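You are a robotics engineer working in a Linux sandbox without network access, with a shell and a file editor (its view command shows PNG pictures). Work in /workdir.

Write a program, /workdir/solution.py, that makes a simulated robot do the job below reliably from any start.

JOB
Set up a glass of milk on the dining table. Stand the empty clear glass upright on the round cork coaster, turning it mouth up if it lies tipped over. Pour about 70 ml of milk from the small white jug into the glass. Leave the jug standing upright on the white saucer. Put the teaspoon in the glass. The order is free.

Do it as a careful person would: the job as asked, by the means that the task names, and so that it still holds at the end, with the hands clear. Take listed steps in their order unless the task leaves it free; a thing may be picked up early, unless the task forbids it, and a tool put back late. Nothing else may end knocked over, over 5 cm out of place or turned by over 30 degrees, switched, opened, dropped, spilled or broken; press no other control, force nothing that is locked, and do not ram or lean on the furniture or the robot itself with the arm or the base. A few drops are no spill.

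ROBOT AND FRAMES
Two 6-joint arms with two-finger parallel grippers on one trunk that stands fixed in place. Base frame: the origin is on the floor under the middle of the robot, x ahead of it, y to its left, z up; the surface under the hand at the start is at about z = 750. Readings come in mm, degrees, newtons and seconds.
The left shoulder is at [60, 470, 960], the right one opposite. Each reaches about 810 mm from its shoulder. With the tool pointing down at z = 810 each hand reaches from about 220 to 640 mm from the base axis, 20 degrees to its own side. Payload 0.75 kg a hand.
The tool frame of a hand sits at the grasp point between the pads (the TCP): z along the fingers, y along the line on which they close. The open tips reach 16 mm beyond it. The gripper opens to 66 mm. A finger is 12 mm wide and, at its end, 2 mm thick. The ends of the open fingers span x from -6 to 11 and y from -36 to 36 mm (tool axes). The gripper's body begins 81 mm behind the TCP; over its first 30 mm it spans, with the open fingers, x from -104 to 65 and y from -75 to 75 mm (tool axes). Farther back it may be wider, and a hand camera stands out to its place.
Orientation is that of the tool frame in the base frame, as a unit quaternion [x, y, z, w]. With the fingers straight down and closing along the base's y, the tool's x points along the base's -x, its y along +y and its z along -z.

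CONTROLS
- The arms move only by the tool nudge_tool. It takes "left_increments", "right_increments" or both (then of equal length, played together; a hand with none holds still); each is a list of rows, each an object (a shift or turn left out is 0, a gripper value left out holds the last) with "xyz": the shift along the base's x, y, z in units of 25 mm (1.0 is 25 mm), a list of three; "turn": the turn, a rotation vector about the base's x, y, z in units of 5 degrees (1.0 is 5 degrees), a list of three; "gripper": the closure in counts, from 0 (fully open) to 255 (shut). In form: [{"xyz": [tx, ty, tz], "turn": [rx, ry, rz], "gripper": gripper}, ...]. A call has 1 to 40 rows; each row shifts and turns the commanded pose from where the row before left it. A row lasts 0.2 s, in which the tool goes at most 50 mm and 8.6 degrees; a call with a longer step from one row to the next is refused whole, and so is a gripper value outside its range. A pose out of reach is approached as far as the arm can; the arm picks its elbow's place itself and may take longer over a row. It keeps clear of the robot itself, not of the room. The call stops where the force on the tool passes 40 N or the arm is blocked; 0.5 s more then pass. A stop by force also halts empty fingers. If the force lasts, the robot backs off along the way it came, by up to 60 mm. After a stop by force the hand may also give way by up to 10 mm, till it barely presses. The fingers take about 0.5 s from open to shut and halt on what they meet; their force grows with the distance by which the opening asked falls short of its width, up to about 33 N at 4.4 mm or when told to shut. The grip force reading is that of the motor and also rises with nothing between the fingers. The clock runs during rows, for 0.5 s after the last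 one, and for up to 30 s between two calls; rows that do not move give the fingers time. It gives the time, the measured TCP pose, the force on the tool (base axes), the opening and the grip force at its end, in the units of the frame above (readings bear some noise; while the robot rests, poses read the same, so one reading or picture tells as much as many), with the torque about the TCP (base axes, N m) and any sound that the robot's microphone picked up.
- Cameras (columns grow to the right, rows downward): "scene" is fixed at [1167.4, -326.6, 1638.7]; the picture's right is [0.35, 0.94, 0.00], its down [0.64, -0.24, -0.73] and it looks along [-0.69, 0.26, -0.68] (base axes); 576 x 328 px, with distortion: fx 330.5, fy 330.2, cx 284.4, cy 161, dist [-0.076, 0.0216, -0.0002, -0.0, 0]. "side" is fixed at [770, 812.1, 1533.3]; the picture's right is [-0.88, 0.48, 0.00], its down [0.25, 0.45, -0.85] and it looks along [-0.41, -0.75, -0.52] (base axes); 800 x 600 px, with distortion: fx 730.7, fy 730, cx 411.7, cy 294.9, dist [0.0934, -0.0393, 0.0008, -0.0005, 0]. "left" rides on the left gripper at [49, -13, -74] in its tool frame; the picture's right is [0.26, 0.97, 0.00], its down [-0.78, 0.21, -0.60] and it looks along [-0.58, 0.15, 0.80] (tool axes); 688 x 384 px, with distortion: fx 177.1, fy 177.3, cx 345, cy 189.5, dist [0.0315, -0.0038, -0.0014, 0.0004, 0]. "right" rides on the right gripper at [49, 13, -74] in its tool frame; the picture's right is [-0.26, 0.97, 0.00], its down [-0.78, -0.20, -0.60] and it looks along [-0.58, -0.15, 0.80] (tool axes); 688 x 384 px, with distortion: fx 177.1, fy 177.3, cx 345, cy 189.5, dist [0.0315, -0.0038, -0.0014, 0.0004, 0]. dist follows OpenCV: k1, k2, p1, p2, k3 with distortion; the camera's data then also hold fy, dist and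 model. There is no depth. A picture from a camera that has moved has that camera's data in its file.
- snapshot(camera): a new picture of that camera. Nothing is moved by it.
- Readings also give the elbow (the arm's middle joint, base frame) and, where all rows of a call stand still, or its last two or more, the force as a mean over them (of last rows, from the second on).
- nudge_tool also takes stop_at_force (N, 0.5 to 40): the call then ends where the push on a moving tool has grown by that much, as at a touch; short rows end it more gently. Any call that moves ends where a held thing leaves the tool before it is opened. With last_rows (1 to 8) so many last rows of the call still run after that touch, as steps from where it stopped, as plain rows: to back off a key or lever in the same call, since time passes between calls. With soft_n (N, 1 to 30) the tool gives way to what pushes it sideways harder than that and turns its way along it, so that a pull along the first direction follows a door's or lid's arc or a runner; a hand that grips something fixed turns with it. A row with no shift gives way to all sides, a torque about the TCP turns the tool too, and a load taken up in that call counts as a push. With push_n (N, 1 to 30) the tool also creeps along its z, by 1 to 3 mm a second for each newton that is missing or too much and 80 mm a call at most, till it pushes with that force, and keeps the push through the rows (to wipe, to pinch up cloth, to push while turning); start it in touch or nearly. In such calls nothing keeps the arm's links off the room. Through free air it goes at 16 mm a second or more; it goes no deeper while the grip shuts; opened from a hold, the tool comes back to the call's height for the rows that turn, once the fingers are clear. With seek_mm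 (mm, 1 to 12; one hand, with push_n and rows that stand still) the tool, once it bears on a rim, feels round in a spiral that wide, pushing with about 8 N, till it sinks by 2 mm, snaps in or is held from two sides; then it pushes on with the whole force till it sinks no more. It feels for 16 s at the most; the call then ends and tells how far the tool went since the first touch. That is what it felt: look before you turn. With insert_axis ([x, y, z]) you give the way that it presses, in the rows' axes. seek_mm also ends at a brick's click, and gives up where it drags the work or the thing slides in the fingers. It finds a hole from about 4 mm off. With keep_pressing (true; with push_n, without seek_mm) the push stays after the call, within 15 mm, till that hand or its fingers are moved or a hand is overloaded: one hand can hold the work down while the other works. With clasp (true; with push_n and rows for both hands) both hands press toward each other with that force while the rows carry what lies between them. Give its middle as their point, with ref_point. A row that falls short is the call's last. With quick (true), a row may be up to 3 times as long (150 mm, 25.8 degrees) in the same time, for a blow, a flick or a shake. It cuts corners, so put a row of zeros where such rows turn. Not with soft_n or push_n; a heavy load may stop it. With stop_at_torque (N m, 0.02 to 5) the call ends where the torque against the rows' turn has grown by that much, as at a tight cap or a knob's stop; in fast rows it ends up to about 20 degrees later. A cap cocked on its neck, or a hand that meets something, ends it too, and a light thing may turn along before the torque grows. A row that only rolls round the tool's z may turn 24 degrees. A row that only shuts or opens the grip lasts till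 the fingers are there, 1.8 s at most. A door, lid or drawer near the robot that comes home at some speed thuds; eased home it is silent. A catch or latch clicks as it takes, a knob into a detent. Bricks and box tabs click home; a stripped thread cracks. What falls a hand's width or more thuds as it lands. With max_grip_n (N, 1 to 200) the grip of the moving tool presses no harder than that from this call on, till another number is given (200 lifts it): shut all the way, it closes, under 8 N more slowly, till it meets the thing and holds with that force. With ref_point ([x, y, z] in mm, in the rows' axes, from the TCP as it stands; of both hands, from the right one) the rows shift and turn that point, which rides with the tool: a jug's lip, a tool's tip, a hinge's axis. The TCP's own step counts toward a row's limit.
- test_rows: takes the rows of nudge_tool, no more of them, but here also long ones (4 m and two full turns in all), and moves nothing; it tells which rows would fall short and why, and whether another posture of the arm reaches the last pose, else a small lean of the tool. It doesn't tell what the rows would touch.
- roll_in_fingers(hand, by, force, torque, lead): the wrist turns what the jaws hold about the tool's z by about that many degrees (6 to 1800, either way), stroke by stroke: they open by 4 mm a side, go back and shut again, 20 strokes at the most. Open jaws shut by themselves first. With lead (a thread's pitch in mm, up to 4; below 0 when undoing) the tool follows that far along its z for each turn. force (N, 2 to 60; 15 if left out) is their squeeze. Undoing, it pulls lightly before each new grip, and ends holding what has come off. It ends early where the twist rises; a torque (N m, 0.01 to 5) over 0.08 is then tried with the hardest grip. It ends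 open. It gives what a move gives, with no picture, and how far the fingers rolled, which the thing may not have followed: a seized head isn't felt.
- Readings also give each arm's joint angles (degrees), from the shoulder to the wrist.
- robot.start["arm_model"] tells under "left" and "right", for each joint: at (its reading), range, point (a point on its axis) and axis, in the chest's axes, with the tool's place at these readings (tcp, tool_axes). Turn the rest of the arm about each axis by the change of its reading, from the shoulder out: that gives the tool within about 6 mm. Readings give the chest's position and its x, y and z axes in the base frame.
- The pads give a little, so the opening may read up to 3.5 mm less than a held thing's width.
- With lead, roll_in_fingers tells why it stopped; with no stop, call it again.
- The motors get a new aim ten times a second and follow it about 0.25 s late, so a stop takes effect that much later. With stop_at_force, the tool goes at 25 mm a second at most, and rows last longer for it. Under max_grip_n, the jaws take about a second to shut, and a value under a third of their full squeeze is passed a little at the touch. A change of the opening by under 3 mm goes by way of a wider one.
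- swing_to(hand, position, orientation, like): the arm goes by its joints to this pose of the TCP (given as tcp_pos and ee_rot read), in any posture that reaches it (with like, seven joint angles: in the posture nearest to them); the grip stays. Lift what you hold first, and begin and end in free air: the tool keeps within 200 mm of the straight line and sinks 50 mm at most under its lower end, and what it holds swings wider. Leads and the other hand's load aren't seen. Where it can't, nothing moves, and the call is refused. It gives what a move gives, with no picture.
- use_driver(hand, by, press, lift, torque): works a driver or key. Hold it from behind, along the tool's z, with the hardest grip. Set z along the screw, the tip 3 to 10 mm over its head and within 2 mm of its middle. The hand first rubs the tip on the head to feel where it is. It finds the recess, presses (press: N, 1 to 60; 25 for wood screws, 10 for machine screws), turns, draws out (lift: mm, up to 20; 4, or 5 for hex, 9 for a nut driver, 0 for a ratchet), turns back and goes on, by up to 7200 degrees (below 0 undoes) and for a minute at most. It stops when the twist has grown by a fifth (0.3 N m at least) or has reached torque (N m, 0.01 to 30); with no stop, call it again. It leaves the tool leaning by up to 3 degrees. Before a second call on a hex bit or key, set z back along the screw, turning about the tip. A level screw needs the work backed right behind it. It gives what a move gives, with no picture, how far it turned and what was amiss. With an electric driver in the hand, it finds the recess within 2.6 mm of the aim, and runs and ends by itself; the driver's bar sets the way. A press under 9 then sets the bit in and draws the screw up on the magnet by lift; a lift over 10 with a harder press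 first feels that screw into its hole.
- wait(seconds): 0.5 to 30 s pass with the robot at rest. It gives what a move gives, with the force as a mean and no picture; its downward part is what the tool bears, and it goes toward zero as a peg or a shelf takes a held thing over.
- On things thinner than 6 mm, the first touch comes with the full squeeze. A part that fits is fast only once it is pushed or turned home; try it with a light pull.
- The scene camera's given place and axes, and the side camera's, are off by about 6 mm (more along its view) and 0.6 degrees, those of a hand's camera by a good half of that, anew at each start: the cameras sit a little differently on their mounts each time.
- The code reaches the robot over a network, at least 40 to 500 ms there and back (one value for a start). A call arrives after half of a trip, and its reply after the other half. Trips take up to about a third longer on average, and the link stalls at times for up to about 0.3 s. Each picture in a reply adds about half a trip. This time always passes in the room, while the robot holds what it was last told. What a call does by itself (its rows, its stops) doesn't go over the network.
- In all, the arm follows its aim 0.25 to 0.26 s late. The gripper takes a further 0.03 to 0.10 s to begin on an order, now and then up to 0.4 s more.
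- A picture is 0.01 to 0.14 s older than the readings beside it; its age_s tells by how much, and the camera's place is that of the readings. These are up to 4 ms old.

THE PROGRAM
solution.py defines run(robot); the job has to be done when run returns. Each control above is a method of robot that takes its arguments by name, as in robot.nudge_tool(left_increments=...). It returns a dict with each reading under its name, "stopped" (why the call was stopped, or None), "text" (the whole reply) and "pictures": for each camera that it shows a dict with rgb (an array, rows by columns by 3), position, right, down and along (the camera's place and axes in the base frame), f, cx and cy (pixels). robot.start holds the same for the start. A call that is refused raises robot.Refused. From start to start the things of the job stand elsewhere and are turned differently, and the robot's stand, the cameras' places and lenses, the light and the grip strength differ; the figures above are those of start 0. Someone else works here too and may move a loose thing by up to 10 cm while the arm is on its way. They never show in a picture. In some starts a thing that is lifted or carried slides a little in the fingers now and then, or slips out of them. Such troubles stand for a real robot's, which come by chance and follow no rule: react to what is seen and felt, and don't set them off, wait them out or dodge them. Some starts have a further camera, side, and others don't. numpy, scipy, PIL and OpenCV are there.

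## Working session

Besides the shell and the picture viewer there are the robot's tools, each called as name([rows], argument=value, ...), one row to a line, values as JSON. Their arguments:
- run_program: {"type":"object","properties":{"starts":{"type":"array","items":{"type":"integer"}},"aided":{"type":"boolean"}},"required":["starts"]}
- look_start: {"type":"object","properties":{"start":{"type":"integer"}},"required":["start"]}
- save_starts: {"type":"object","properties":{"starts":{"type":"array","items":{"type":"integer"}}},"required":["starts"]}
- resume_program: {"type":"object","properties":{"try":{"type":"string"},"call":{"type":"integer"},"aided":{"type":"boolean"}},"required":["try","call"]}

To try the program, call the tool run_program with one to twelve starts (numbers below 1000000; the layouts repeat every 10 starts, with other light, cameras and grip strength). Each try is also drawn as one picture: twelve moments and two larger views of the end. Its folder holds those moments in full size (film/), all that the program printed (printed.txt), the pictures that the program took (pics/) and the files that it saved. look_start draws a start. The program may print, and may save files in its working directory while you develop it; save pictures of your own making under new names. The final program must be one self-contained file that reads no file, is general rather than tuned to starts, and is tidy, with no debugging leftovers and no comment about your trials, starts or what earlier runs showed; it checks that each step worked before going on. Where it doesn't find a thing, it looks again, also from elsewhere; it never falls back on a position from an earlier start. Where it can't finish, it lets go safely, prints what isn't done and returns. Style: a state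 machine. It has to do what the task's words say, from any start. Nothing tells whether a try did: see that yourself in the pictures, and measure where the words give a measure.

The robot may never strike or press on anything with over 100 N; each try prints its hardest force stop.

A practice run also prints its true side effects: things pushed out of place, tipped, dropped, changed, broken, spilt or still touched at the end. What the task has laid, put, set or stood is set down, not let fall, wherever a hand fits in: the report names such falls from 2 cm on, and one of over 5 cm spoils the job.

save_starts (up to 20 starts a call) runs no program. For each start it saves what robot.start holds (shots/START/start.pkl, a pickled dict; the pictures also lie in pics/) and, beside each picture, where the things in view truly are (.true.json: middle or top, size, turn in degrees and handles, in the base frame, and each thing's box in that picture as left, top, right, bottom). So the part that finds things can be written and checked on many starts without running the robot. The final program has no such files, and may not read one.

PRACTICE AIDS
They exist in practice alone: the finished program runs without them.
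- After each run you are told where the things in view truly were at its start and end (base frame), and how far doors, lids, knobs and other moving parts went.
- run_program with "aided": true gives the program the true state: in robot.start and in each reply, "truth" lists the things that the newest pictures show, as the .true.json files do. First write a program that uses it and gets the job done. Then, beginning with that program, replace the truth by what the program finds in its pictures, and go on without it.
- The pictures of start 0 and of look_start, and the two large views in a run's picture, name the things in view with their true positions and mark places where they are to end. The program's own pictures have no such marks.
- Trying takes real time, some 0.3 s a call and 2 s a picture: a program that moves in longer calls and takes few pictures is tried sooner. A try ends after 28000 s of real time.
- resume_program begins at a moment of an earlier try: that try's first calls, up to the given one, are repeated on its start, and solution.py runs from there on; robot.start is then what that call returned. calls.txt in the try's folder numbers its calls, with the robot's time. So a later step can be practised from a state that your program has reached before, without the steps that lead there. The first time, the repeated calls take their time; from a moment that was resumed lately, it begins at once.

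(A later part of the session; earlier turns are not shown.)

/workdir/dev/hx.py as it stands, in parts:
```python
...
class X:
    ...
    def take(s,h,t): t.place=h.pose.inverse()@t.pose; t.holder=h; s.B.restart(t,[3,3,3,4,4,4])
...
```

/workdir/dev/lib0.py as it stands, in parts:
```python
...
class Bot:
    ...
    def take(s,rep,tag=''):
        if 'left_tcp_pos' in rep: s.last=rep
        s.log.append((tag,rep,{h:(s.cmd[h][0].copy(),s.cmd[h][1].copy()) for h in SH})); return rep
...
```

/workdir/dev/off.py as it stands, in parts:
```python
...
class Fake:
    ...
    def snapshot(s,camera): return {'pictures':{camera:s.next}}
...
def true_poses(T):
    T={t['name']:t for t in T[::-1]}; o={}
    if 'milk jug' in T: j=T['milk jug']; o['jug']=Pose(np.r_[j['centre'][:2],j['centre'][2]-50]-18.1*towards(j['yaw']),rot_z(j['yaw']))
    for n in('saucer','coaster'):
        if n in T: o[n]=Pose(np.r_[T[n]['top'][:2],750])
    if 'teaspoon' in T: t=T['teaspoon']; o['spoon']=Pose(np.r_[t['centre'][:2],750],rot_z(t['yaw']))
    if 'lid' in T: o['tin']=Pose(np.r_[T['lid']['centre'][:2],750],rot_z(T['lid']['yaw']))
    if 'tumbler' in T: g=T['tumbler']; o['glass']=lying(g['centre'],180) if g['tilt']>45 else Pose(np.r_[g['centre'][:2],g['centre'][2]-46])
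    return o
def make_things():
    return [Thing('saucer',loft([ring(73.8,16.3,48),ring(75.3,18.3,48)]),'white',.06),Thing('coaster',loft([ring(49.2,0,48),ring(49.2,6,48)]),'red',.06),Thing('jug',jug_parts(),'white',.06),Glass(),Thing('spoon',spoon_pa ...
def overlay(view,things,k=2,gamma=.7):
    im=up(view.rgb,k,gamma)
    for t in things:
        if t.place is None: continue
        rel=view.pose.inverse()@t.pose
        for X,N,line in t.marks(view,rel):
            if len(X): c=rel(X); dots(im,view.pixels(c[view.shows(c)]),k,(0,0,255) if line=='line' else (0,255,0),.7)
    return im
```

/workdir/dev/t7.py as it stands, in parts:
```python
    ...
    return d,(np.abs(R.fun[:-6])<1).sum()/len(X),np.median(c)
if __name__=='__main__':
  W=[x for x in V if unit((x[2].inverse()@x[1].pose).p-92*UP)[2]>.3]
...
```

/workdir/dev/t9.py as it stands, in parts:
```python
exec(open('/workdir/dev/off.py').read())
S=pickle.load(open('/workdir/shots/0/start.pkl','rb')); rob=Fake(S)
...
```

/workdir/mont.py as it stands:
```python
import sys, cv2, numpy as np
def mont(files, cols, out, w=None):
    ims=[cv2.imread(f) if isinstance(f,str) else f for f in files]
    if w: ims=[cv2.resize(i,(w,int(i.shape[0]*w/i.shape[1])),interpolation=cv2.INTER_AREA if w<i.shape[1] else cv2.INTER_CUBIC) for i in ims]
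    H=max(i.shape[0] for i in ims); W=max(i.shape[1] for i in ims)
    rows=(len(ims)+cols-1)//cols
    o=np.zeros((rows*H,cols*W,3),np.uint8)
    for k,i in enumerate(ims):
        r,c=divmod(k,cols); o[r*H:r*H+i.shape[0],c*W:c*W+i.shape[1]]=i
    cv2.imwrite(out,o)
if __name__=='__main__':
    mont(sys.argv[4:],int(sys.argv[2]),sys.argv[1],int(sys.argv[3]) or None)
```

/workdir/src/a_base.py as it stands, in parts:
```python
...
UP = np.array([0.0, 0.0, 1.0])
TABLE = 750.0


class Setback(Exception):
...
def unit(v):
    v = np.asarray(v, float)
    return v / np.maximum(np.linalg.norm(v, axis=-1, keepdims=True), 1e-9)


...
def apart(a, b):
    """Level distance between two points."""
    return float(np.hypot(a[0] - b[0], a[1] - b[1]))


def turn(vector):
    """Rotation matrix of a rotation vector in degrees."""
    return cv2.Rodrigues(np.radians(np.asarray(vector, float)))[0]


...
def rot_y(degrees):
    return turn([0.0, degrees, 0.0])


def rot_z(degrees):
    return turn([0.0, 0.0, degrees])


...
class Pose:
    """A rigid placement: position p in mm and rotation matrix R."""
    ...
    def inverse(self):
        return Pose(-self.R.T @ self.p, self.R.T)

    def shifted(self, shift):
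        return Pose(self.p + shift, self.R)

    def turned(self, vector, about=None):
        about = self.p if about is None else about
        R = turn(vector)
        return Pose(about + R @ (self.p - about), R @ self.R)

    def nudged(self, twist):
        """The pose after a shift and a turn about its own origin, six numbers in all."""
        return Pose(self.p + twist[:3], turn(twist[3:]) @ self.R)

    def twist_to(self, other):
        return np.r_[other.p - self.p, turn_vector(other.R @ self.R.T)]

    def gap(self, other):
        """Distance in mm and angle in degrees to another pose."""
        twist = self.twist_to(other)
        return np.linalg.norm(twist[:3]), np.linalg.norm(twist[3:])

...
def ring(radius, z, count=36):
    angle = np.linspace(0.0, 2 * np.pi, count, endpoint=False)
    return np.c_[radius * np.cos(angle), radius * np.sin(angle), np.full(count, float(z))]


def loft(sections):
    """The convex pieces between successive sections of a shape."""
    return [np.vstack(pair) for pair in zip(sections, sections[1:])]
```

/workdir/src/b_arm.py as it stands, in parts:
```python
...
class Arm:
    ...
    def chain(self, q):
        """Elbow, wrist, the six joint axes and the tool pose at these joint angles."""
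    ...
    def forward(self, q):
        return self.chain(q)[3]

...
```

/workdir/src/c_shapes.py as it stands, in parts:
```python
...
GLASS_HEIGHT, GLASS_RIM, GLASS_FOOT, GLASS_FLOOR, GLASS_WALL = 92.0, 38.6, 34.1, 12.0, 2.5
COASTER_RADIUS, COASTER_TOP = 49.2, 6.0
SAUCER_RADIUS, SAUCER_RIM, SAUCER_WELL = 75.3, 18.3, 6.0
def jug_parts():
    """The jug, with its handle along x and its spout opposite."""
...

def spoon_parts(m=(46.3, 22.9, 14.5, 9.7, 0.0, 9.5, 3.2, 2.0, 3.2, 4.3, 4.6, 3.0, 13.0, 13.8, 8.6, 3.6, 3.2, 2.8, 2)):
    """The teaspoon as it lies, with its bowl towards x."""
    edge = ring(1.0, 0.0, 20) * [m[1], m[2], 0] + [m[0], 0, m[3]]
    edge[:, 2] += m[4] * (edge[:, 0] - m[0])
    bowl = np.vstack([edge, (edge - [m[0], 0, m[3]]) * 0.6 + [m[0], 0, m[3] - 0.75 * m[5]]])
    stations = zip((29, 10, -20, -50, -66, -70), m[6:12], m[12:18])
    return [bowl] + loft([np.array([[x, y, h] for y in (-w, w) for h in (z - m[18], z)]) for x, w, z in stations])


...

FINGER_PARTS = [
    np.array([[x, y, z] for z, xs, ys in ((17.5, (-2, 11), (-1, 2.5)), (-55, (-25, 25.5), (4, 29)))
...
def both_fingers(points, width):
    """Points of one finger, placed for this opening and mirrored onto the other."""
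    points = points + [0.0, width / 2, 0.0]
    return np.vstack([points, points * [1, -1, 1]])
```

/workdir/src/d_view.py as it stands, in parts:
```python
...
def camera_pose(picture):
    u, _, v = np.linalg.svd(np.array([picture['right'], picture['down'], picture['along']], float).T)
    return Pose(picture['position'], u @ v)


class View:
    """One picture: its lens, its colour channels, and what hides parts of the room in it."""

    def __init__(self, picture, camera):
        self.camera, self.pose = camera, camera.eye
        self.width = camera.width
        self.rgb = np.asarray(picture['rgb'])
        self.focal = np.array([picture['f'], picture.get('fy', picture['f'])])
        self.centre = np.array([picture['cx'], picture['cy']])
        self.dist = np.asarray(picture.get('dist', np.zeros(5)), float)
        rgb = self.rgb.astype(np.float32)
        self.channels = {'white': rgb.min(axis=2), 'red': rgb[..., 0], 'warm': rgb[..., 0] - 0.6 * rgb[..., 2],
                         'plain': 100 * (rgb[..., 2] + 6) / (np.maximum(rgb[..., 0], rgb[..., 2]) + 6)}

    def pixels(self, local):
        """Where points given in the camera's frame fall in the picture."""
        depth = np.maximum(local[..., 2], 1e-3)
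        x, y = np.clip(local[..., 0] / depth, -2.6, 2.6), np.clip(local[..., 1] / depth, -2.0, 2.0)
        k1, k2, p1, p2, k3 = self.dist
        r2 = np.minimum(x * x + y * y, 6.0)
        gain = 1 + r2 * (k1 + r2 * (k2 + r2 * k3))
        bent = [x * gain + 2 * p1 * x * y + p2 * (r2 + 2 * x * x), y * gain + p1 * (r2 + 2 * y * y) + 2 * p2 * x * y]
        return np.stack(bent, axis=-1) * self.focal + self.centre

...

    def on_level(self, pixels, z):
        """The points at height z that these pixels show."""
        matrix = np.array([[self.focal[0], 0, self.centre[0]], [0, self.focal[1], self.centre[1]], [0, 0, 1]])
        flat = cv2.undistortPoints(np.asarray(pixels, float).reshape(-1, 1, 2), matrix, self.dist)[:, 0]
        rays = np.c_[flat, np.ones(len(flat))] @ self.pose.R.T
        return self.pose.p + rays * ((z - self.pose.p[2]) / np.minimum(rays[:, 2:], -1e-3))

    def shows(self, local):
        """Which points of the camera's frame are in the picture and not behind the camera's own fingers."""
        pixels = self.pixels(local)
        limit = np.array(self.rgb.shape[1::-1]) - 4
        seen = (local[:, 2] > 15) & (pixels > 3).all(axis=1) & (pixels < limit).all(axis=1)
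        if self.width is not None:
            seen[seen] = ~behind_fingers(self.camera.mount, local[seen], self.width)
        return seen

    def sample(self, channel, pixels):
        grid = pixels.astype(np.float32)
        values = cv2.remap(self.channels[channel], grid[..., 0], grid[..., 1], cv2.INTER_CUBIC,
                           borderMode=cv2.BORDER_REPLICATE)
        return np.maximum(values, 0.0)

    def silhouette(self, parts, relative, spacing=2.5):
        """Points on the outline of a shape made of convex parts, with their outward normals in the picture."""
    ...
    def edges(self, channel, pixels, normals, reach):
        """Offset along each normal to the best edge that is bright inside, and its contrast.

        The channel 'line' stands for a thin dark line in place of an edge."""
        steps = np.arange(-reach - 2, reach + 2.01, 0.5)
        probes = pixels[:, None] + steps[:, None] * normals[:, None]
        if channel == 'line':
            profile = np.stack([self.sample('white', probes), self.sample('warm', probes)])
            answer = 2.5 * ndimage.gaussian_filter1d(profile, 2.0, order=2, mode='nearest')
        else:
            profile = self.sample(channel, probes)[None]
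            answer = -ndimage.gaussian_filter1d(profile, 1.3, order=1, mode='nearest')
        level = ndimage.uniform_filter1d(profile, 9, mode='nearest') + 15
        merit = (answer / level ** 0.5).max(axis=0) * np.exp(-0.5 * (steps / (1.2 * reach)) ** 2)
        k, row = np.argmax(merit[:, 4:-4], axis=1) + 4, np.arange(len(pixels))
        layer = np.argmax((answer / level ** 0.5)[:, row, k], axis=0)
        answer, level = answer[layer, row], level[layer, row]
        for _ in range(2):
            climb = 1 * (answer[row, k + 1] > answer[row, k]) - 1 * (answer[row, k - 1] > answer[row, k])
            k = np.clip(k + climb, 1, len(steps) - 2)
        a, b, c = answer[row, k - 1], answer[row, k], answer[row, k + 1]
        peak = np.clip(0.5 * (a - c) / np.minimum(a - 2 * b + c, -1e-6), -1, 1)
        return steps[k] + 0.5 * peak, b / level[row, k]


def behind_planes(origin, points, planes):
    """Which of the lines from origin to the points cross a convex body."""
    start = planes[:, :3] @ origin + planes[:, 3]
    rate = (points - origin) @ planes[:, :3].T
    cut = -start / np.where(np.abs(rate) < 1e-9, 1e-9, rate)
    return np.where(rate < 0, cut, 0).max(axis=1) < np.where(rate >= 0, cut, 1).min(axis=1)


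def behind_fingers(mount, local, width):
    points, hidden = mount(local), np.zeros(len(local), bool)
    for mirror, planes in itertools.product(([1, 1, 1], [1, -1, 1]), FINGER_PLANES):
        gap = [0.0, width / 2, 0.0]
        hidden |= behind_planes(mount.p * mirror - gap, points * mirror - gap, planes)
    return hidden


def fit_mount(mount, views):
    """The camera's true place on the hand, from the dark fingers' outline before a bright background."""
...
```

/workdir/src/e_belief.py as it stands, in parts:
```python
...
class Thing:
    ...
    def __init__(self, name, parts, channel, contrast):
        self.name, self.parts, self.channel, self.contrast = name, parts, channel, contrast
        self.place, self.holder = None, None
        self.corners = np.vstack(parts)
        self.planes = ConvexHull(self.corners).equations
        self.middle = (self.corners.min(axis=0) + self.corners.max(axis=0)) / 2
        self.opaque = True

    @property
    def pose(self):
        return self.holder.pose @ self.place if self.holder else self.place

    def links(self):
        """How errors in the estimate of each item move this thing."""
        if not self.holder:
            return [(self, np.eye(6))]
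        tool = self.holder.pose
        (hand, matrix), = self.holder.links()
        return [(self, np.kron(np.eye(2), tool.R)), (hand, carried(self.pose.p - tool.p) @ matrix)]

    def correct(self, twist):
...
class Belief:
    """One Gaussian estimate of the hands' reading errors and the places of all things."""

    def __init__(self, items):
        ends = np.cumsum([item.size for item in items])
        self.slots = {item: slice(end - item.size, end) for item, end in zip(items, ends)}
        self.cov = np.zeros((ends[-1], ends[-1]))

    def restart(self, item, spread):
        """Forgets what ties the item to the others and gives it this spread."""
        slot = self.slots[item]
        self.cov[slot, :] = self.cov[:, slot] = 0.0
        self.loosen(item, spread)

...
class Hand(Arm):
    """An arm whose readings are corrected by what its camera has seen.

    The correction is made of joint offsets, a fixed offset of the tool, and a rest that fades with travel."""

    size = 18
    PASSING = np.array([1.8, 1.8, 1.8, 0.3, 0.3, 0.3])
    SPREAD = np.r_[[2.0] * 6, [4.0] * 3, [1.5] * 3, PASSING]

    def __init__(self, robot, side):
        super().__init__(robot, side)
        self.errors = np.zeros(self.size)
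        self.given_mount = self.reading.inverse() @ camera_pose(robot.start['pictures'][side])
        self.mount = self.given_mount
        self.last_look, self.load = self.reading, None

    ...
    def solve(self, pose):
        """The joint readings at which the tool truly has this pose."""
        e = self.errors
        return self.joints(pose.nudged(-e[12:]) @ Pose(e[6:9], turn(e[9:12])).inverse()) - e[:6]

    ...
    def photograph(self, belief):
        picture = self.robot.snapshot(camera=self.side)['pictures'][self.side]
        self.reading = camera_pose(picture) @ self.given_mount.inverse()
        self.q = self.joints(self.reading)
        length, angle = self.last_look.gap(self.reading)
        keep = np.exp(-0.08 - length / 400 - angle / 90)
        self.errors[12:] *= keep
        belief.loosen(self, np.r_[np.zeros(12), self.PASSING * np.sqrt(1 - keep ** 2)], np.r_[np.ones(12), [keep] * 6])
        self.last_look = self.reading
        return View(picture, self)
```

View /workdir/viz/a.png

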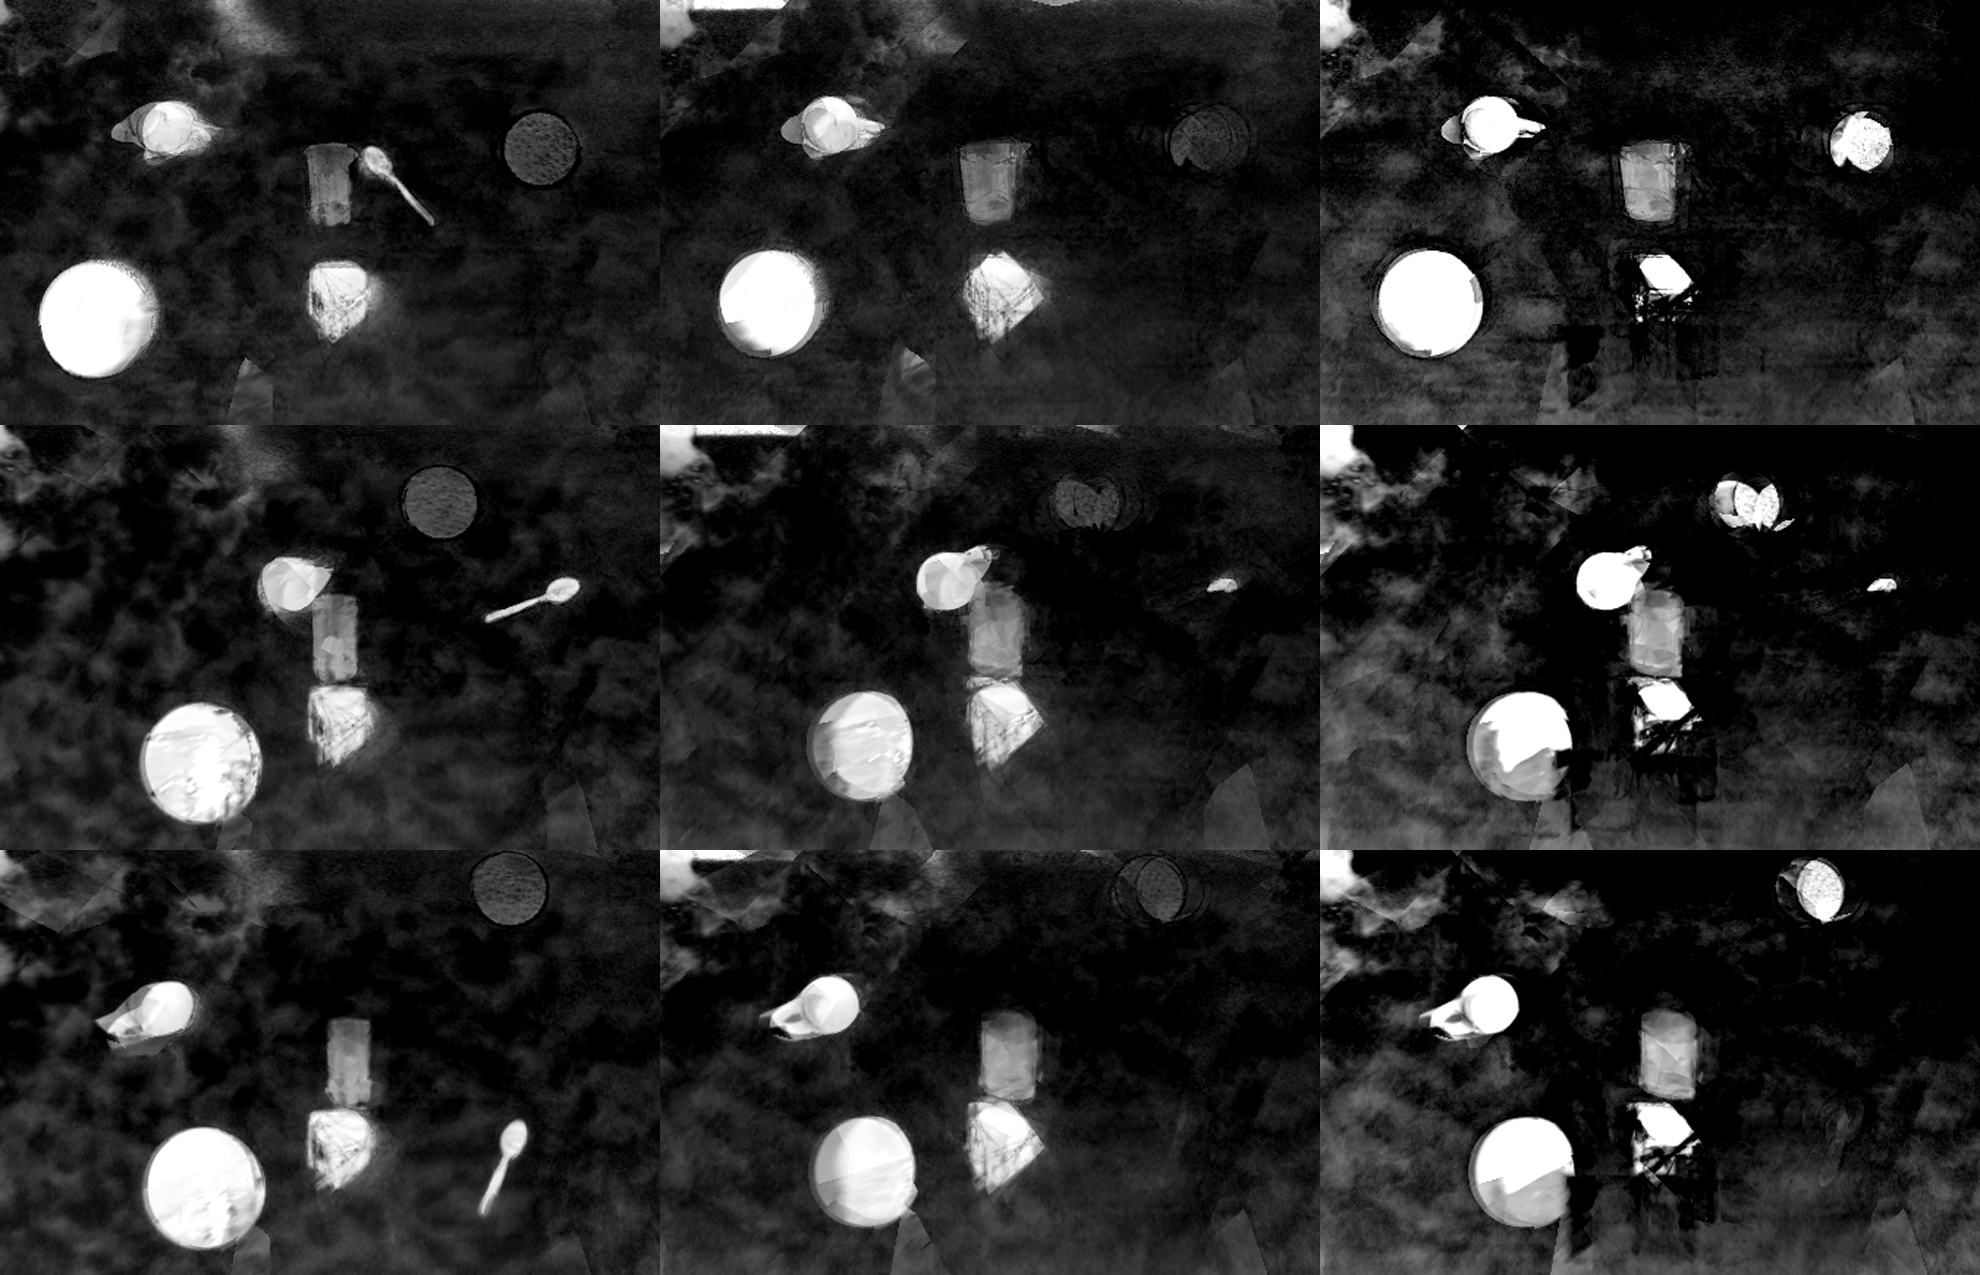

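```bash
cd /workdir && cp -r src src_v1 && python - <<'E'
import re
s=open('src/c_shapes.py').read()
a=s.index('def spoon_parts'); b=s.index('FINGER_PARTS')
s=s[:a]+'''def spoon_parts():
    """The teaspoon as it lies, with its bowl towards x."""
    edge = ring(1.0, 0.0, 20) * [22.9, 14.5, 0]
    bowl = np.vstack([edge + [46.3, 0, 9.7], 0.6 * edge + [46.3, 0, 2.6]])
    stations = zip((29, 10, -20, -50, -66, -70), (3.2, 2.0, 3.2, 4.3, 4.6, 3.0), (13.0, 13.8, 8.6, 3.6, 3.2, 2.8))
    return [bowl] + loft([np.array([[x, y, h] for y in (-w, w) for h in (z - 2, z)]) for x, w, z in stations])


def tin_parts():
    """The tea tin, a square box with round corners."""
    corner = ring(15.0, 0.0, 16) @ rot_z(11.25).T
    return loft([corner + np.sign(corner) * (half - 15.0) + z * UP for half, z in ((38.5, 0), (37.5, 116))])


def hand_balls():
    """Balls (x, y, z, radius) that cover a hand from its rail to its wrist, in the tool's frame."""
    rail = [[x, y, -88, 17] for x in (-21, 9) for y in (-63, -38, -13, 13, 38, 63)]
    housing = [[x, y, -115, 24] for x in (-90, -62) for y in (-12, 12)]
    cameras = [[52, y, -80, 17] for y in (-12, 12)] + [[38, 0, -100, 20]]
    return np.array(rail + housing + cameras + [[-8, 0, -120, 40], [0, 0, -160, 34], [0, 0, -200, 42]], float)


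HAND_BALLS = hand_balls()
FINGER_BALLS = np.array([[3, 2, 12, 5], [3, 3, 3, 7], [3, 5, -9, 10], [8, 8, -26, 11], [-4, 8, -26, 11],
                         [16, 14, -52, 17], [-10, 14, -52, 17]], float)
'''+s[b:]
open('src/c_shapes.py','w').write(s)

s=open('src/d_view.py').read()
s=s.replace('''    def __init__(self, picture, camera):
        self.camera, self.pose = camera, camera.eye
        self.width = camera.width
''','''    def __init__(self, picture, hand):
        self.hand, self.tool, self.width = hand, hand.pose, hand.width
''')
s=s.replace('''    def pixels(self, local):''','''    @property
    def pose(self):
        return self.tool @ self.hand.mount

    def pixels(self, local):''')
s=s.replace('''        if self.width is not None:
            seen[seen] = ~behind_fingers(self.camera.mount, local[seen], self.width)
        return seen
''','''        seen[seen] = ~behind_fingers(self.hand.mount, local[seen], self.width)
        return seen
''')
s=s.replace('''        """Offset along each normal to the best edge that is bright inside, and its contrast.
''','''        """Offset along each normal to the best edge that is bright inside, its contrast, and that at no offset.
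''')
s=s.replace('''        merit = (answer / level ** 0.5)''','''        on_the_spot = (answer / level)[:, :, len(steps) // 2].mean(axis=0)
        merit = (answer / level ** 0.5)''')
s=s.replace("return steps[k] + 0.5 * peak, b / level[row, k]","return steps[k] + 0.5 * peak, b / level[row, k], on_the_spot")
open('src/d_view.py','w').write(s)
E
cat > src/e_things.py <<'E'


# ---------------------------------------------------------------- things

FACETS = unit([v for v in itertools.product((-2, -1, 0, 1, 2), repeat=3) if np.gcd.reduce(v) == 1])


def cross_matrix(v):
    return np.array([[0, -v[2], v[1]], [v[2], 0, -v[0]], [-v[1], v[0], 0]])


def carried(offset):
    """How a twist about one point reads at another point, offset from it."""
    matrix = np.eye(6)
    matrix[:3, 3:] = -np.radians(cross_matrix(offset))
    return matrix


class Thing:
    """An object of known shape. It rests in the room, or rides in the frame of the hand that holds it."""

    size = 6
    name, parts = '', []
    channel, contrast = 'white', 0.06       # where its outline shows, and the least contrast of that
    tone, depth, levels = 'plain', 0.9, ()  # where its body shows, how strongly, and at which heights
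    yaws = (0,)                             # the headings that look different
    convincing = 0.5                        # the share of its outline that shows it to be there

    def __init__(self):
        self.place, self.holder = None, None
        self.corners = np.vstack(self.parts)
        self.planes = np.c_[FACETS, -(self.corners @ FACETS.T).max(axis=0)]
        self.middle = (self.corners.min(axis=0) + self.corners.max(axis=0)) / 2

    @property
    def pose(self):
        return self.holder.pose @ self.place if self.holder else self.place

    @property
    def centre(self):
        return self.pose(self.middle)

    def rests(self):
        """The ways in which it may lie on the table at the origin."""
        return [Pose(TABLE * UP, rot_z(yaw)) for yaw in self.yaws]

    def freedom(self, pose, length, angle):
        """A spread over those shifts and turns that are open to it and change its looks."""
        if self.holder:
            return np.array([length] * 3 + [angle] * 3, float)
        return np.array([length, length, 0, 0, 0, angle * (len(self.yaws) > 1 or pose.tilt > 45)], float)

    def links(self):
        """How errors in the estimate of each item move this thing."""
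        if not self.holder:
            return [(self, np.eye(6))]
        tool = self.holder.pose
        (hand, matrix), = self.holder.links()
        return [(self, np.kron(np.eye(2), tool.R)), (hand, carried(self.pose.p - tool.p) @ matrix)]

    def correct(self, twist):
        self.place = self.place.nudged(twist)

    def marks(self, view, relative):
        """Sets of points of the thing to look for, each with its normals and the channel that shows it."""
        return [view.silhouette(self.parts, relative) + (self.channel,)]

    def hides(self, eye, points):
        inside = self.pose.inverse()
        return behind_planes(inside(eye), inside(points), self.planes)

    def distance(self, points):
        """How far points are from the thing's hull, at the least."""
        return (self.pose.inverse()(points) @ self.planes[:, :3].T + self.planes[:, 3]).max(axis=-1)


class Saucer(Thing):
    name, parts = 'saucer', loft([ring(SAUCER_RADIUS - 1.5, SAUCER_RIM - 2, 48), ring(SAUCER_RADIUS, SAUCER_RIM, 48)])
    tone, depth, levels = 'white', 2.0, (17,)


class Coaster(Thing):
    name, parts = 'coaster', loft([ring(COASTER_RADIUS, 0, 48), ring(COASTER_RADIUS, COASTER_TOP, 48)])
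    channel, tone, depth, levels = 'red', 'warm', 1.2, (6,)


class Jug(Thing):
    name, parts = 'jug', jug_parts()
    tone, depth, levels, yaws = 'white', 1.6, (17, 38, 80), range(0, 360, 15)


class Tin(Thing):
    name, parts = 'tea tin', tin_parts()
    channel, contrast, levels, yaws = 'plain', 0.04, (17, 80, 110), range(0, 90, 15)
    convincing = 0.4


class Spoon(Thing):
    name, parts = 'teaspoon', spoon_parts()
    levels, yaws = (6,), range(0, 360, 8)
    convincing = 0.45


class Glass(Thing):
    """The glass shows as a pale veil, and its rim as a dark line when seen from the mouth's side."""

    name, parts = 'glass', loft([ring(GLASS_FOOT, 0, 48), ring(GLASS_RIM, GLASS_HEIGHT, 48)])
    contrast, depth, levels = 0.035, 0.4, (38,)
    convincing = 0.25

    def rests(self):
        lying = rot_y(90 - np.degrees(np.arctan((GLASS_RIM - GLASS_FOOT) / GLASS_HEIGHT)))
        flat = Pose([-GLASS_HEIGHT / 2, 0, TABLE + GLASS_FOOT], lying)
        return super().rests() + [Pose(R=rot_z(yaw)) @ flat for yaw in range(0, 360, 15)]

    def marks(self, view, relative):
        points, normals = view.silhouette(self.parts, relative)
        eye = relative.inverse().p - GLASS_HEIGHT * UP
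        if unit(eye)[2] < 0.3:
            return [(points, normals, 'white')]
        rim = view.silhouette([ring(GLASS_RIM, GLASS_HEIGHT, 48)], relative)
        below = points[:, 2] < GLASS_HEIGHT - 2
        return [(points[below], normals[below], 'white'), rim + ('line',)]
E
cat > src/f_belief.py <<'E'


# ---------------------------------------------------------------- fitting outlines, and the estimate of all places

def before_wood(eye, points, screens):
    """Which points are seen against the bare table, with nothing before or behind them."""
    rays = points - eye
    behind = eye + rays * np.maximum((TABLE - eye[2]) / np.minimum(rays[:, 2:], -1e-3), 1.0)
    bare = ((behind[:, :2] > TABLE_LOW) & (behind[:, :2] < TABLE_HIGH)).all(axis=1)
    return bare & in_sight(eye, behind, screens)


def in_sight(eye, points, screens):
    seen = np.ones(len(points), bool)
    for screen in screens:
        seen[seen] = ~screen.hides(eye, points[seen])
    return seen


class Sighting:
    """The fit of things' outlines to one picture, from coarse to fine.

    The unknowns are a twist of the camera and one of each thing, with the given covariance."""

    def __init__(self, view, poses, prior, screens, hints=None):
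        self.view, self.poses, self.things, self.screens = view, poses, list(poses), screens
        self.count, self.shown, self.support = {}, {}, {}
        self.twists = np.concatenate([np.zeros(6)] + [poses[t].twist_to((hints or poses)[t]) for t in poses])
        for narrowing in (0.1, 0.05, 0.0) if hints else (1.0, 0.6, 0.3, 0.1, 0.0):
            start = self.twists
            rows, misses, reaches = self.measure(prior * narrowing ** 2)
            for _ in range(4):
                left = misses + rows @ (self.twists - start)
                weight = 1 / (1 + (left / np.maximum(0.6, reaches / 4)) ** 2) / np.maximum(1.5, reaches / 2) ** 2
                self.information = rows.T @ (rows * weight[:, None])
                self.pull = self.information @ start - rows.T @ (weight * misses)
                self.twists = prior @ np.linalg.solve(np.eye(len(prior)) + self.information @ prior, self.pull)

    def pose(self, thing):
        return self.poses[thing].nudged(self.twists.reshape(-1, 6)[1 + self.things.index(thing)])

    def measure(self, doubt):
        """Each found edge's miss, and how it changes with the twists.

        Misses are counted in pixels, or in 0.7 mm where a thing is so near that this is more."""
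        view, pivot = self.view, self.view.tool.p
        eye = view.pose.turned(self.twists[3:6], pivot).shifted(self.twists[:3])
        back = eye.inverse()
        rows, notes = [np.zeros((0, len(doubt)))], [np.zeros((0, 2))]
        for k, thing in enumerate(self.things):
            pose, whole, votes = self.pose(thing), 0, [np.zeros(0)]
            screens = [screen for screen in self.screens if screen is not thing]
            for points, normals, channel in thing.marks(view, back @ pose):
                points, whole = pose(points), whole + len(points)
                seen = view.shows(back(points))
                seen[seen] = (in_sight if channel == 'line' else before_wood)(eye.p, points[seen], screens)
                if not seen.any():
                    continue
                points, normals = points[seen], normals[seen]
                pixels = view.pixels(back(points))
                slope = np.stack([((view.pixels(back(points + 0.1 * axis)) - pixels) * normals).sum(axis=1) / 0.1
                                  for axis in np.eye(3)], axis=1)
                scale = np.maximum(1.0, 0.7 * np.linalg.norm(slope, axis=1, keepdims=True))
                slope /= scale
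                block = np.zeros((len(points), len(doubt)))
                block[:, :6] = -np.c_[slope, np.radians(np.cross(points - pivot, slope))]
                block[:, 6 * k + 6:6 * k + 12] = np.c_[slope, np.radians(np.cross(points - pose.p, slope))]
                reach = np.clip(np.round(3 * np.sqrt(abs(np.mean(((block @ doubt) * block).sum(axis=1))))), 3, 24)
                offset, contrast, on_the_spot = view.edges(channel, pixels, normals * scale, reach)
                found = contrast > thing.contrast
                rows.append(block[found])
                notes.append(np.c_[-offset, np.full(len(offset), reach)][found])
                votes.append(np.clip(on_the_spot / (2 * thing.contrast), -1, 1))
            votes = np.concatenate(votes)
            self.count[thing], self.shown[thing] = len(votes), len(votes) / max(whole, 1)
            self.support[thing] = votes.sum() / max(len(votes), 1)
        return (np.vstack(rows), *np.vstack(notes).T)


class Belief:
    """One Gaussian estimate of the hands' reading errors and the places of all things."""

    def __init__(self, items):
        ends = np.cumsum([item.size for item in items])
        self.slots = {item: slice(end - item.size, end) for item, end in zip(items, ends)}
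        self.cov = np.zeros((ends[-1], ends[-1]))

    def restart(self, item, spread):
        """Forgets what ties the item to the others and gives it this spread."""
        self.loosen(item, spread, 0.0)

    def loosen(self, item, spread, keep=1.0):
        slot = self.slots[item]
        self.cov[slot, :] *= np.reshape(keep, (-1, 1))
        self.cov[:, slot] *= keep
        self.cov[slot, slot] += np.diag(np.square(spread))

    def mapping(self, items):
        matrix = np.zeros((6 * len(items), len(self.cov)))
        for k, item in enumerate(items):
            for owner, block in item.links():
                matrix[6 * k:6 * k + 6, self.slots[owner]] += block
        return matrix

    def fit(self, view, things, screens, hints=None, loose=None):
        """Fits things to a fresh picture without changing the estimate; loose adds a spread to some of them."""
        mapping = self.mapping([view.hand] + things)
        added = np.concatenate([np.zeros(6)] + [(loose or {}).get(thing, np.zeros(6)) for thing in things])
        prior = mapping @ self.cov @ mapping.T + np.diag(added ** 2)
        return Sighting(view, {thing: thing.pose for thing in things}, prior, screens, hints)

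    def accept(self, sighting):
        mapping = self.mapping([sighting.view.hand] + sighting.things)
        shared = self.cov @ mapping.T
        gain = shared @ np.linalg.inv(np.eye(len(mapping)) + sighting.information @ mapping @ shared)
        self.cov -= gain @ sighting.information @ shared.T
        self.cov = (self.cov + self.cov.T) / 2
        change = gain @ sighting.pull
        for item, slot in self.slots.items():
            if change[slot].any():
                item.correct(change[slot])
        sighting.view.tool = sighting.view.hand.pose


class Hand(Arm):
    """An arm whose readings are corrected by what its camera has seen.

    The correction is made of joint offsets, a fixed offset of the tool, and a rest that fades with travel."""

    size = 18
    PASSING = np.array([1.8, 1.8, 1.8, 0.3, 0.3, 0.3])
    SPREAD = np.r_[[2.0] * 6, [4.0] * 3, [1.5] * 3, PASSING]

    def __init__(self, robot, side):
        super().__init__(robot, side)
        self.errors = np.zeros(self.size)
        self.given_mount = self.reading.inverse() @ camera_pose(robot.start['pictures'][side])
        self.mount = self.given_mount
        self.last_look, self.load, self.aligned = self.reading, None, False

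    def true_pose(self, q):
        e = self.errors
        return (self.forward(q + e[:6]) @ Pose(e[6:9], turn(e[9:12]))).nudged(e[12:])

    def solve(self, pose):
        """The joint readings at which the tool truly has this pose."""
        e = self.errors
        return self.joints(pose.nudged(-e[12:]) @ Pose(e[6:9], turn(e[9:12])).inverse()) - e[:6]

    @property
    def pose(self):
        return self.true_pose(self.q)

    def links(self):
        elbow, wrist, axes, tool = self.chain(self.q + self.errors[:6])
        origins = np.array([self.shoulder, self.shoulder, elbow, wrist, wrist, wrist])
        joints = np.c_[np.radians(np.cross(axes, tool.p - origins)), axes].T
        return [(self, np.hstack([joints, np.kron(np.eye(2), tool.R), np.eye(6)]))]

    def correct(self, change):
        self.errors += change

    def balls(self, q, opening):
        """Centres and radii of balls that cover the fingers, the hand and the arm."""
        elbow, wrist, _, _ = self.chain(q + self.errors[:6])
        local = np.vstack([both_fingers(FINGER_BALLS[:, :3], opening), HAND_BALLS[:, :3]])
        centres = np.vstack([self.true_pose(q)(local), np.linspace(wrist, elbow, 7)[1:]])
        return centres, np.r_[FINGER_BALLS[:, 3], FINGER_BALLS[:, 3], HAND_BALLS[:, 3], [38.0] * 6]

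    def hides(self, eye, points):
        centres, radii = self.balls(self.q, self.width)
        rays, offsets = points - eye, centres - eye
        share = np.clip(rays @ offsets.T / (rays ** 2).sum(axis=1, keepdims=True), 0, 1)
        return (np.linalg.norm(share[..., None] * rays[:, None] - offsets, axis=2) < radii + 5).any(axis=1)

    def photograph(self, belief):
        picture = self.robot.snapshot(camera=self.side)['pictures'][self.side]
        self.reading = camera_pose(picture) @ self.given_mount.inverse()
        self.q = self.joints(self.reading)
        length, angle = self.last_look.gap(self.reading)
        keep = np.exp(-0.08 - length / 400 - angle / 90)
        self.errors[12:] *= keep
        belief.loosen(self, np.r_[np.zeros(12), self.PASSING * np.sqrt(1 - keep ** 2)], np.r_[np.ones(12), [keep] * 6])
        self.last_look = self.reading
        return View(picture, self)
E
rm src/e_belief.py
cat > src/g_search.py <<'E'


# ---------------------------------------------------------------- searching the table

CELL = 3.0
GRID = np.stack(np.meshgrid(*map(np.arange, TABLE_LOW, TABLE_HIGH, (CELL, CELL)), [TABLE], indexing='ij'), -1)[:, :, 0]


def evidence(views, thing, level):
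    """For each cell at this height, how surely nearly all views show something unlike wood there."""
    layers = []
    for view in views:
        local = view.pose.inverse()(GRID + level * UP)
        pixels = view.pixels(local)
        seen = (view.sample('free', pixels) > 0.9) & (local[..., 2] > 15)
        value = np.log(view.sample(thing.tone, pixels) + 8)
        if seen.any():
            layers.append(np.where(seen, np.clip((value - np.percentile(value[seen], 35)) / thing.depth, 0, 1), 2.0))
    layers = np.sort(layers + [np.full(GRID.shape[:2], 2.0)], axis=0)
    rank = (layers < 2).sum(axis=0) // 4
    return np.take_along_axis(layers, rank[None], axis=0)[0].astype(np.float32)


def template(thing, rest, level):
    """The thing's section at this height and a band around it, as masks on the grid."""
    mask = np.zeros((71, 71), np.uint8)
    for part in map(rest, thing.parts):
        if part[:, 2].min() - 7 < TABLE + level < part[:, 2].max() + 7:
            outline = cv2.convexHull((16 * (part[:, 1::-1] / CELL + 35)).astype(np.int32))
            cv2.fillConvexPoly(mask, outline, 1, shift=4)
    away = cv2.distanceTransform(1 - mask, cv2.DIST_L2, 3)
    return mask.astype(np.float32), ((away > 1) & (away < 6)).astype(np.float32)


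def candidates(views, thing, count):
    """The poses at which the thing would best explain what stands out from the wood."""
    maps = [evidence(views, thing, level) for level in thing.levels]
    found = []
    for rest in thing.rests():
        score = 0.0
        for level, seen in zip(thing.levels, maps):
            inside, band = template(thing, rest, level)
            score += cv2.filter2D(np.where(seen > 1, 0.2, seen).astype(np.float32), -1,
                                  inside / inside.sum() - band / band.sum(), borderType=cv2.BORDER_REPLICATE)
        peaks = np.argwhere(score == ndimage.maximum_filter(score, 15))
        for cell in sorted(map(tuple, peaks), key=score.__getitem__)[-3:]:
            found.append((score[cell], rest.shifted(GRID[cell] - TABLE * UP)))
    chosen = []
    for _, pose in sorted(found, key=lambda entry: -entry[0]):
        alike = [apart(pose(thing.middle), other(thing.middle)) < 25 and pose.gap(other)[1] < 40 for other in chosen]
        if not any(alike) and len(chosen) < count:
            chosen.append(pose)
    return chosen


def search(views, thing, known):
    """The pose of a thing that rests on the table and the support for it, or None if no place convinces."""
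    for view in views:
        view.mask(known)
    best = None, 0.0
    for pose in candidates(views, thing, 6):
        prior = np.diag(np.r_[np.zeros(6), thing.freedom(pose, 5, 8)] ** 2)
        near = [view for view in views if view.shows(view.pose.inverse()([pose(thing.middle)]))[0]]
        near.sort(key=lambda view: np.linalg.norm(view.pose.p - pose.p))
        fits = [Sighting(view, {thing: pose}, prior, known) for view in near[:5]]
        weights = np.array([fit.shown[thing] ** 2 for fit in fits])
        if weights.sum() > 0.3:
            supports = weights * [max(fit.support[thing], 0.01) for fit in fits]
            support = supports.sum() / (weights.sum() + 0.15)
            if support > best[1]:
                best = pose.nudged(np.average([fit.twists[6:] for fit in fits], 0, supports)), support
    return best
E
python - <<'E'
s=open('/workdir/src/a_base.py').read()
s=s.replace("TABLE = 750.0\n","TABLE = 750.0\nTABLE_LOW, TABLE_HIGH = np.array([195.0, -590.0]), np.array([850.0, 590.0])\n")
open('/workdir/src/a_base.py','w').write(s)
s=open('/workdir/src/d_view.py').read()
s=s.replace('''    def sample(self, channel, pixels):''','''    def mask(self, things):
        """Sets the channel 'free' to those pixels that show neither the fingers nor any of these things."""
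        if self.unblocked is None:
            rows, columns = np.mgrid[2:self.rgb.shape[0]:4, 2:self.rgb.shape[1]:4]
            rays = self.rays(np.stack([columns, rows], axis=-1))
            clear = ~behind_fingers(self.hand.mount, 300 * rays, self.width).reshape(rows.shape)
            self.unblocked = cv2.resize(clear.astype(np.uint8), self.rgb.shape[1::-1], interpolation=cv2.INTER_NEAREST)
        free = self.unblocked.copy()
        for thing in things:
            for part in map(self.pose.inverse() @ thing.pose, thing.parts):
                if part[:, 2].min() > 10:
                    cv2.fillConvexPoly(free, cv2.convexHull(self.pixels(part).astype(np.int32)), 0)
        self.channels['free'] = cv2.erode(free, np.ones((7, 7)), borderValue=0).astype(np.float32)

    def sample(self, channel, pixels):''')
a=s.index('    def on_level'); b=s.index('    def shows')
s=s[:a]+'''    def rays(self, pixels):
        """The directions of pixels in the camera's frame."""
        matrix = np.array([[self.focal[0], 0, self.centre[0]], [0, self.focal[1], self.centre[1]], [0, 0, 1]])
        flat = cv2.undistortPoints(np.asarray(pixels, float).reshape(-1, 1, 2), matrix, self.dist)[:, 0]
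        return np.c_[flat, np.ones(len(flat))]

'''+s[b:]
s=s.replace("        self.rgb = np.asarray(picture['rgb'])\n","        self.rgb, self.unblocked = np.asarray(picture['rgb']), None\n")
open('/workdir/src/d_view.py','w').write(s)
s=open('/workdir/dev/off.py').read()
a=s.index('def make_things'); b=s.index('def overlay')
s=s[:a]+"def make_things(): return [Saucer(),Coaster(),Jug(),Tin(),Spoon(),Glass()]\n"+s[b:]
s=s.replace("o['spoon']","o['teaspoon']").replace("o['tin']","o['tea tin']")
open('/workdir/dev/off.py','w').write(s)
E
cat > dev/t10.py <<'E'
exec(open('/workdir/dev/off.py').read())
def replay(run,each):
    L=pickle.load(open(f'/workdir/runs/{run}/log.pkl','rb')); rob=Fake(L[0][1]); H={s:Hand(rob,s) for s in('left','right')}
    T=make_things(); B=Belief(list(H.values())+T)
    tr=[t for _,r,c in L for t in r.get('truth',[]) or []]; tp=true_poses(tr); tp.setdefault('tea tin',Pose([600,-100,750]))
    for h in H.values(): B.restart(h,h.SPREAD)
    V={s:[] for s in H}; out=[]
    for tag,r,c in L[1:]:
        if 'left_tcp_pos' in r:
            for h in H.values(): h.take(r)
        if c['call']=='snapshot':
            s=c['kw']['camera']; h=H[s]; rob.next=r['pictures'][s]; v=h.photograph(B)
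            if tag!='survey':
                V[s].append(v)
                if len(V[s])==2: h.mount,q=fit_mount(h.mount,V[s])
            else: each(v,T,B,tp,[o for o in H.values() if o is not h]); out.append(v)
    return out,T,tp,B
def each(v,T,B,tp,other):
    known=[t for t in T if t.place]; hints={}
    for t in T[:3]:
        if t.place is None or not v.hand.aligned:
            pose,sup=search([v],t,[]); e=pose.gap(tp[t.name]) if pose else (0,0)
            print('   %s %s %.2f err %.0f %.0f'%(v.hand.side[0],t.name,sup,*e),end='')
            if sup>.6:
                hints[t]=pose
                if t.place is None: t.place=pose; B.restart(t,t.freedom(pose,40,10))
    if hints: B.accept(B.fit(v,list(hints),other,hints)); v.hand.aligned=True; print()
    K=[t for t in T if t.place]
    if not hints: g=B.fit(v,K,K+other); B.accept(g); print('['+' '.join('%.2f'%g.support[t] if g.count[t]>20 else '-' for t in K)+']',end='')
if __name__=='__main__':
    for n in map(int,sys.argv[1:]):
        t0=time.time(); V,T,tp,B=replay(f'010_start{n}',each); print('\n',n,'%.1fs'%(time.time()-t0),[(t.name,np.round(t.pose.gap(tp[t.name]))) for t in T[:3]])
        for t in T[3:]:
            t0=time.time(); pose,sup=search(V,t,[k for k in T if k.place]); t.place=pose
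            print('     %s %.2f'%(t.name,sup),t.centre-tp[t.name](t.middle),'%.0f'%pose.gap(tp[t.name])[1],'%.1fs'%(time.time()-t0),end='')
        print()
E
python dev/t10.py 40 41 42
```

```text
   r saucer 0.61 err 15 0   r coaster 0.26 err 656 0   r jug 0.86 err 5 0
   r coaster 0.26 err 650 0[1.00 0.99]   r coaster 0.24 err 665 0[1.00 0.88]   r coaster 0.20 err 625 0[1.00 1.00]   r coaster 0.71 err 8 0
   l saucer 0.17 err 624 0   l coaster 0.87 err 8 0   l jug 0.39 err 521 172
[- 1.00 -][- 1.00 -][- 0.89 -][1.00 1.00 -]
 40 3.3s [('saucer', array([4., 0.])), ('coaster', array([1., 0.])), ('jug', array([3., 0.]))]
     tea tin 0.72 [-4.19  1.08  0.  ] 1 0.6s     teaspoon 0.87 [-4.14  0.19  0.  ] 2 0.7s     glass 0.64 [-3.36  2.09  0.04] 3 0.6s
   r saucer 0.82 err 8 0   r coaster 0.87 err 17 0   r jug 0.78 err 10 1
[1.00 1.00 1.00][1.00 - 1.00][1.00 1.00 0.97][1.00 - 0.99]   l saucer 0.17 err 451 0   l coaster 0.58 err 23 0   l jug 0.47 err 40 2[- 0.65 0.93]   l saucer 0.24 err 225 0   l coaster 0.87 err 7 0   l jug 0.38 err 283 99
[- - -][- 1.00 -][1.00 1.00 1.00]
 41 4.1s [('saucer', array([7., 0.])), ('coaster', array([8., 0.])), ('jug', array([4., 1.]))]
     tea tin 0.70 [-6.    2.11  0.  ] 1 0.6s     teaspoon 0.96 [-6.73  5.42  0.  ] 1 0.7s     glass 0.74 [-4.74  3.14  0.04] 179 0.5s
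   r saucer 0.81 err 24 0   r coaster 0.69 err 26 0   r jug 0.79 err 16 1
[- 1.00 0.97][1.00 - 1.00][1.00 1.00 1.00][1.00 - 0.98]   l saucer 0.13 err 466 0   l coaster 0.64 err 12 0   l jug 0.27 err 264 48
[0.84 0.98 -][- - -][0.00 1.00 -][0.52 - 0.89]
 42 3.0s [('saucer', array([6., 0.])), ('coaster', array([3., 0.])), ('jug', array([1., 1.]))]
     tea tin 0.64 [-7.55  2.63  0.  ] 0 0.6s     teaspoon 0.90 [-2.05  0.88  0.  ] 1 0.7s     glass 0.70 [-4.35  2.76  0.04] 0 0.5s
```

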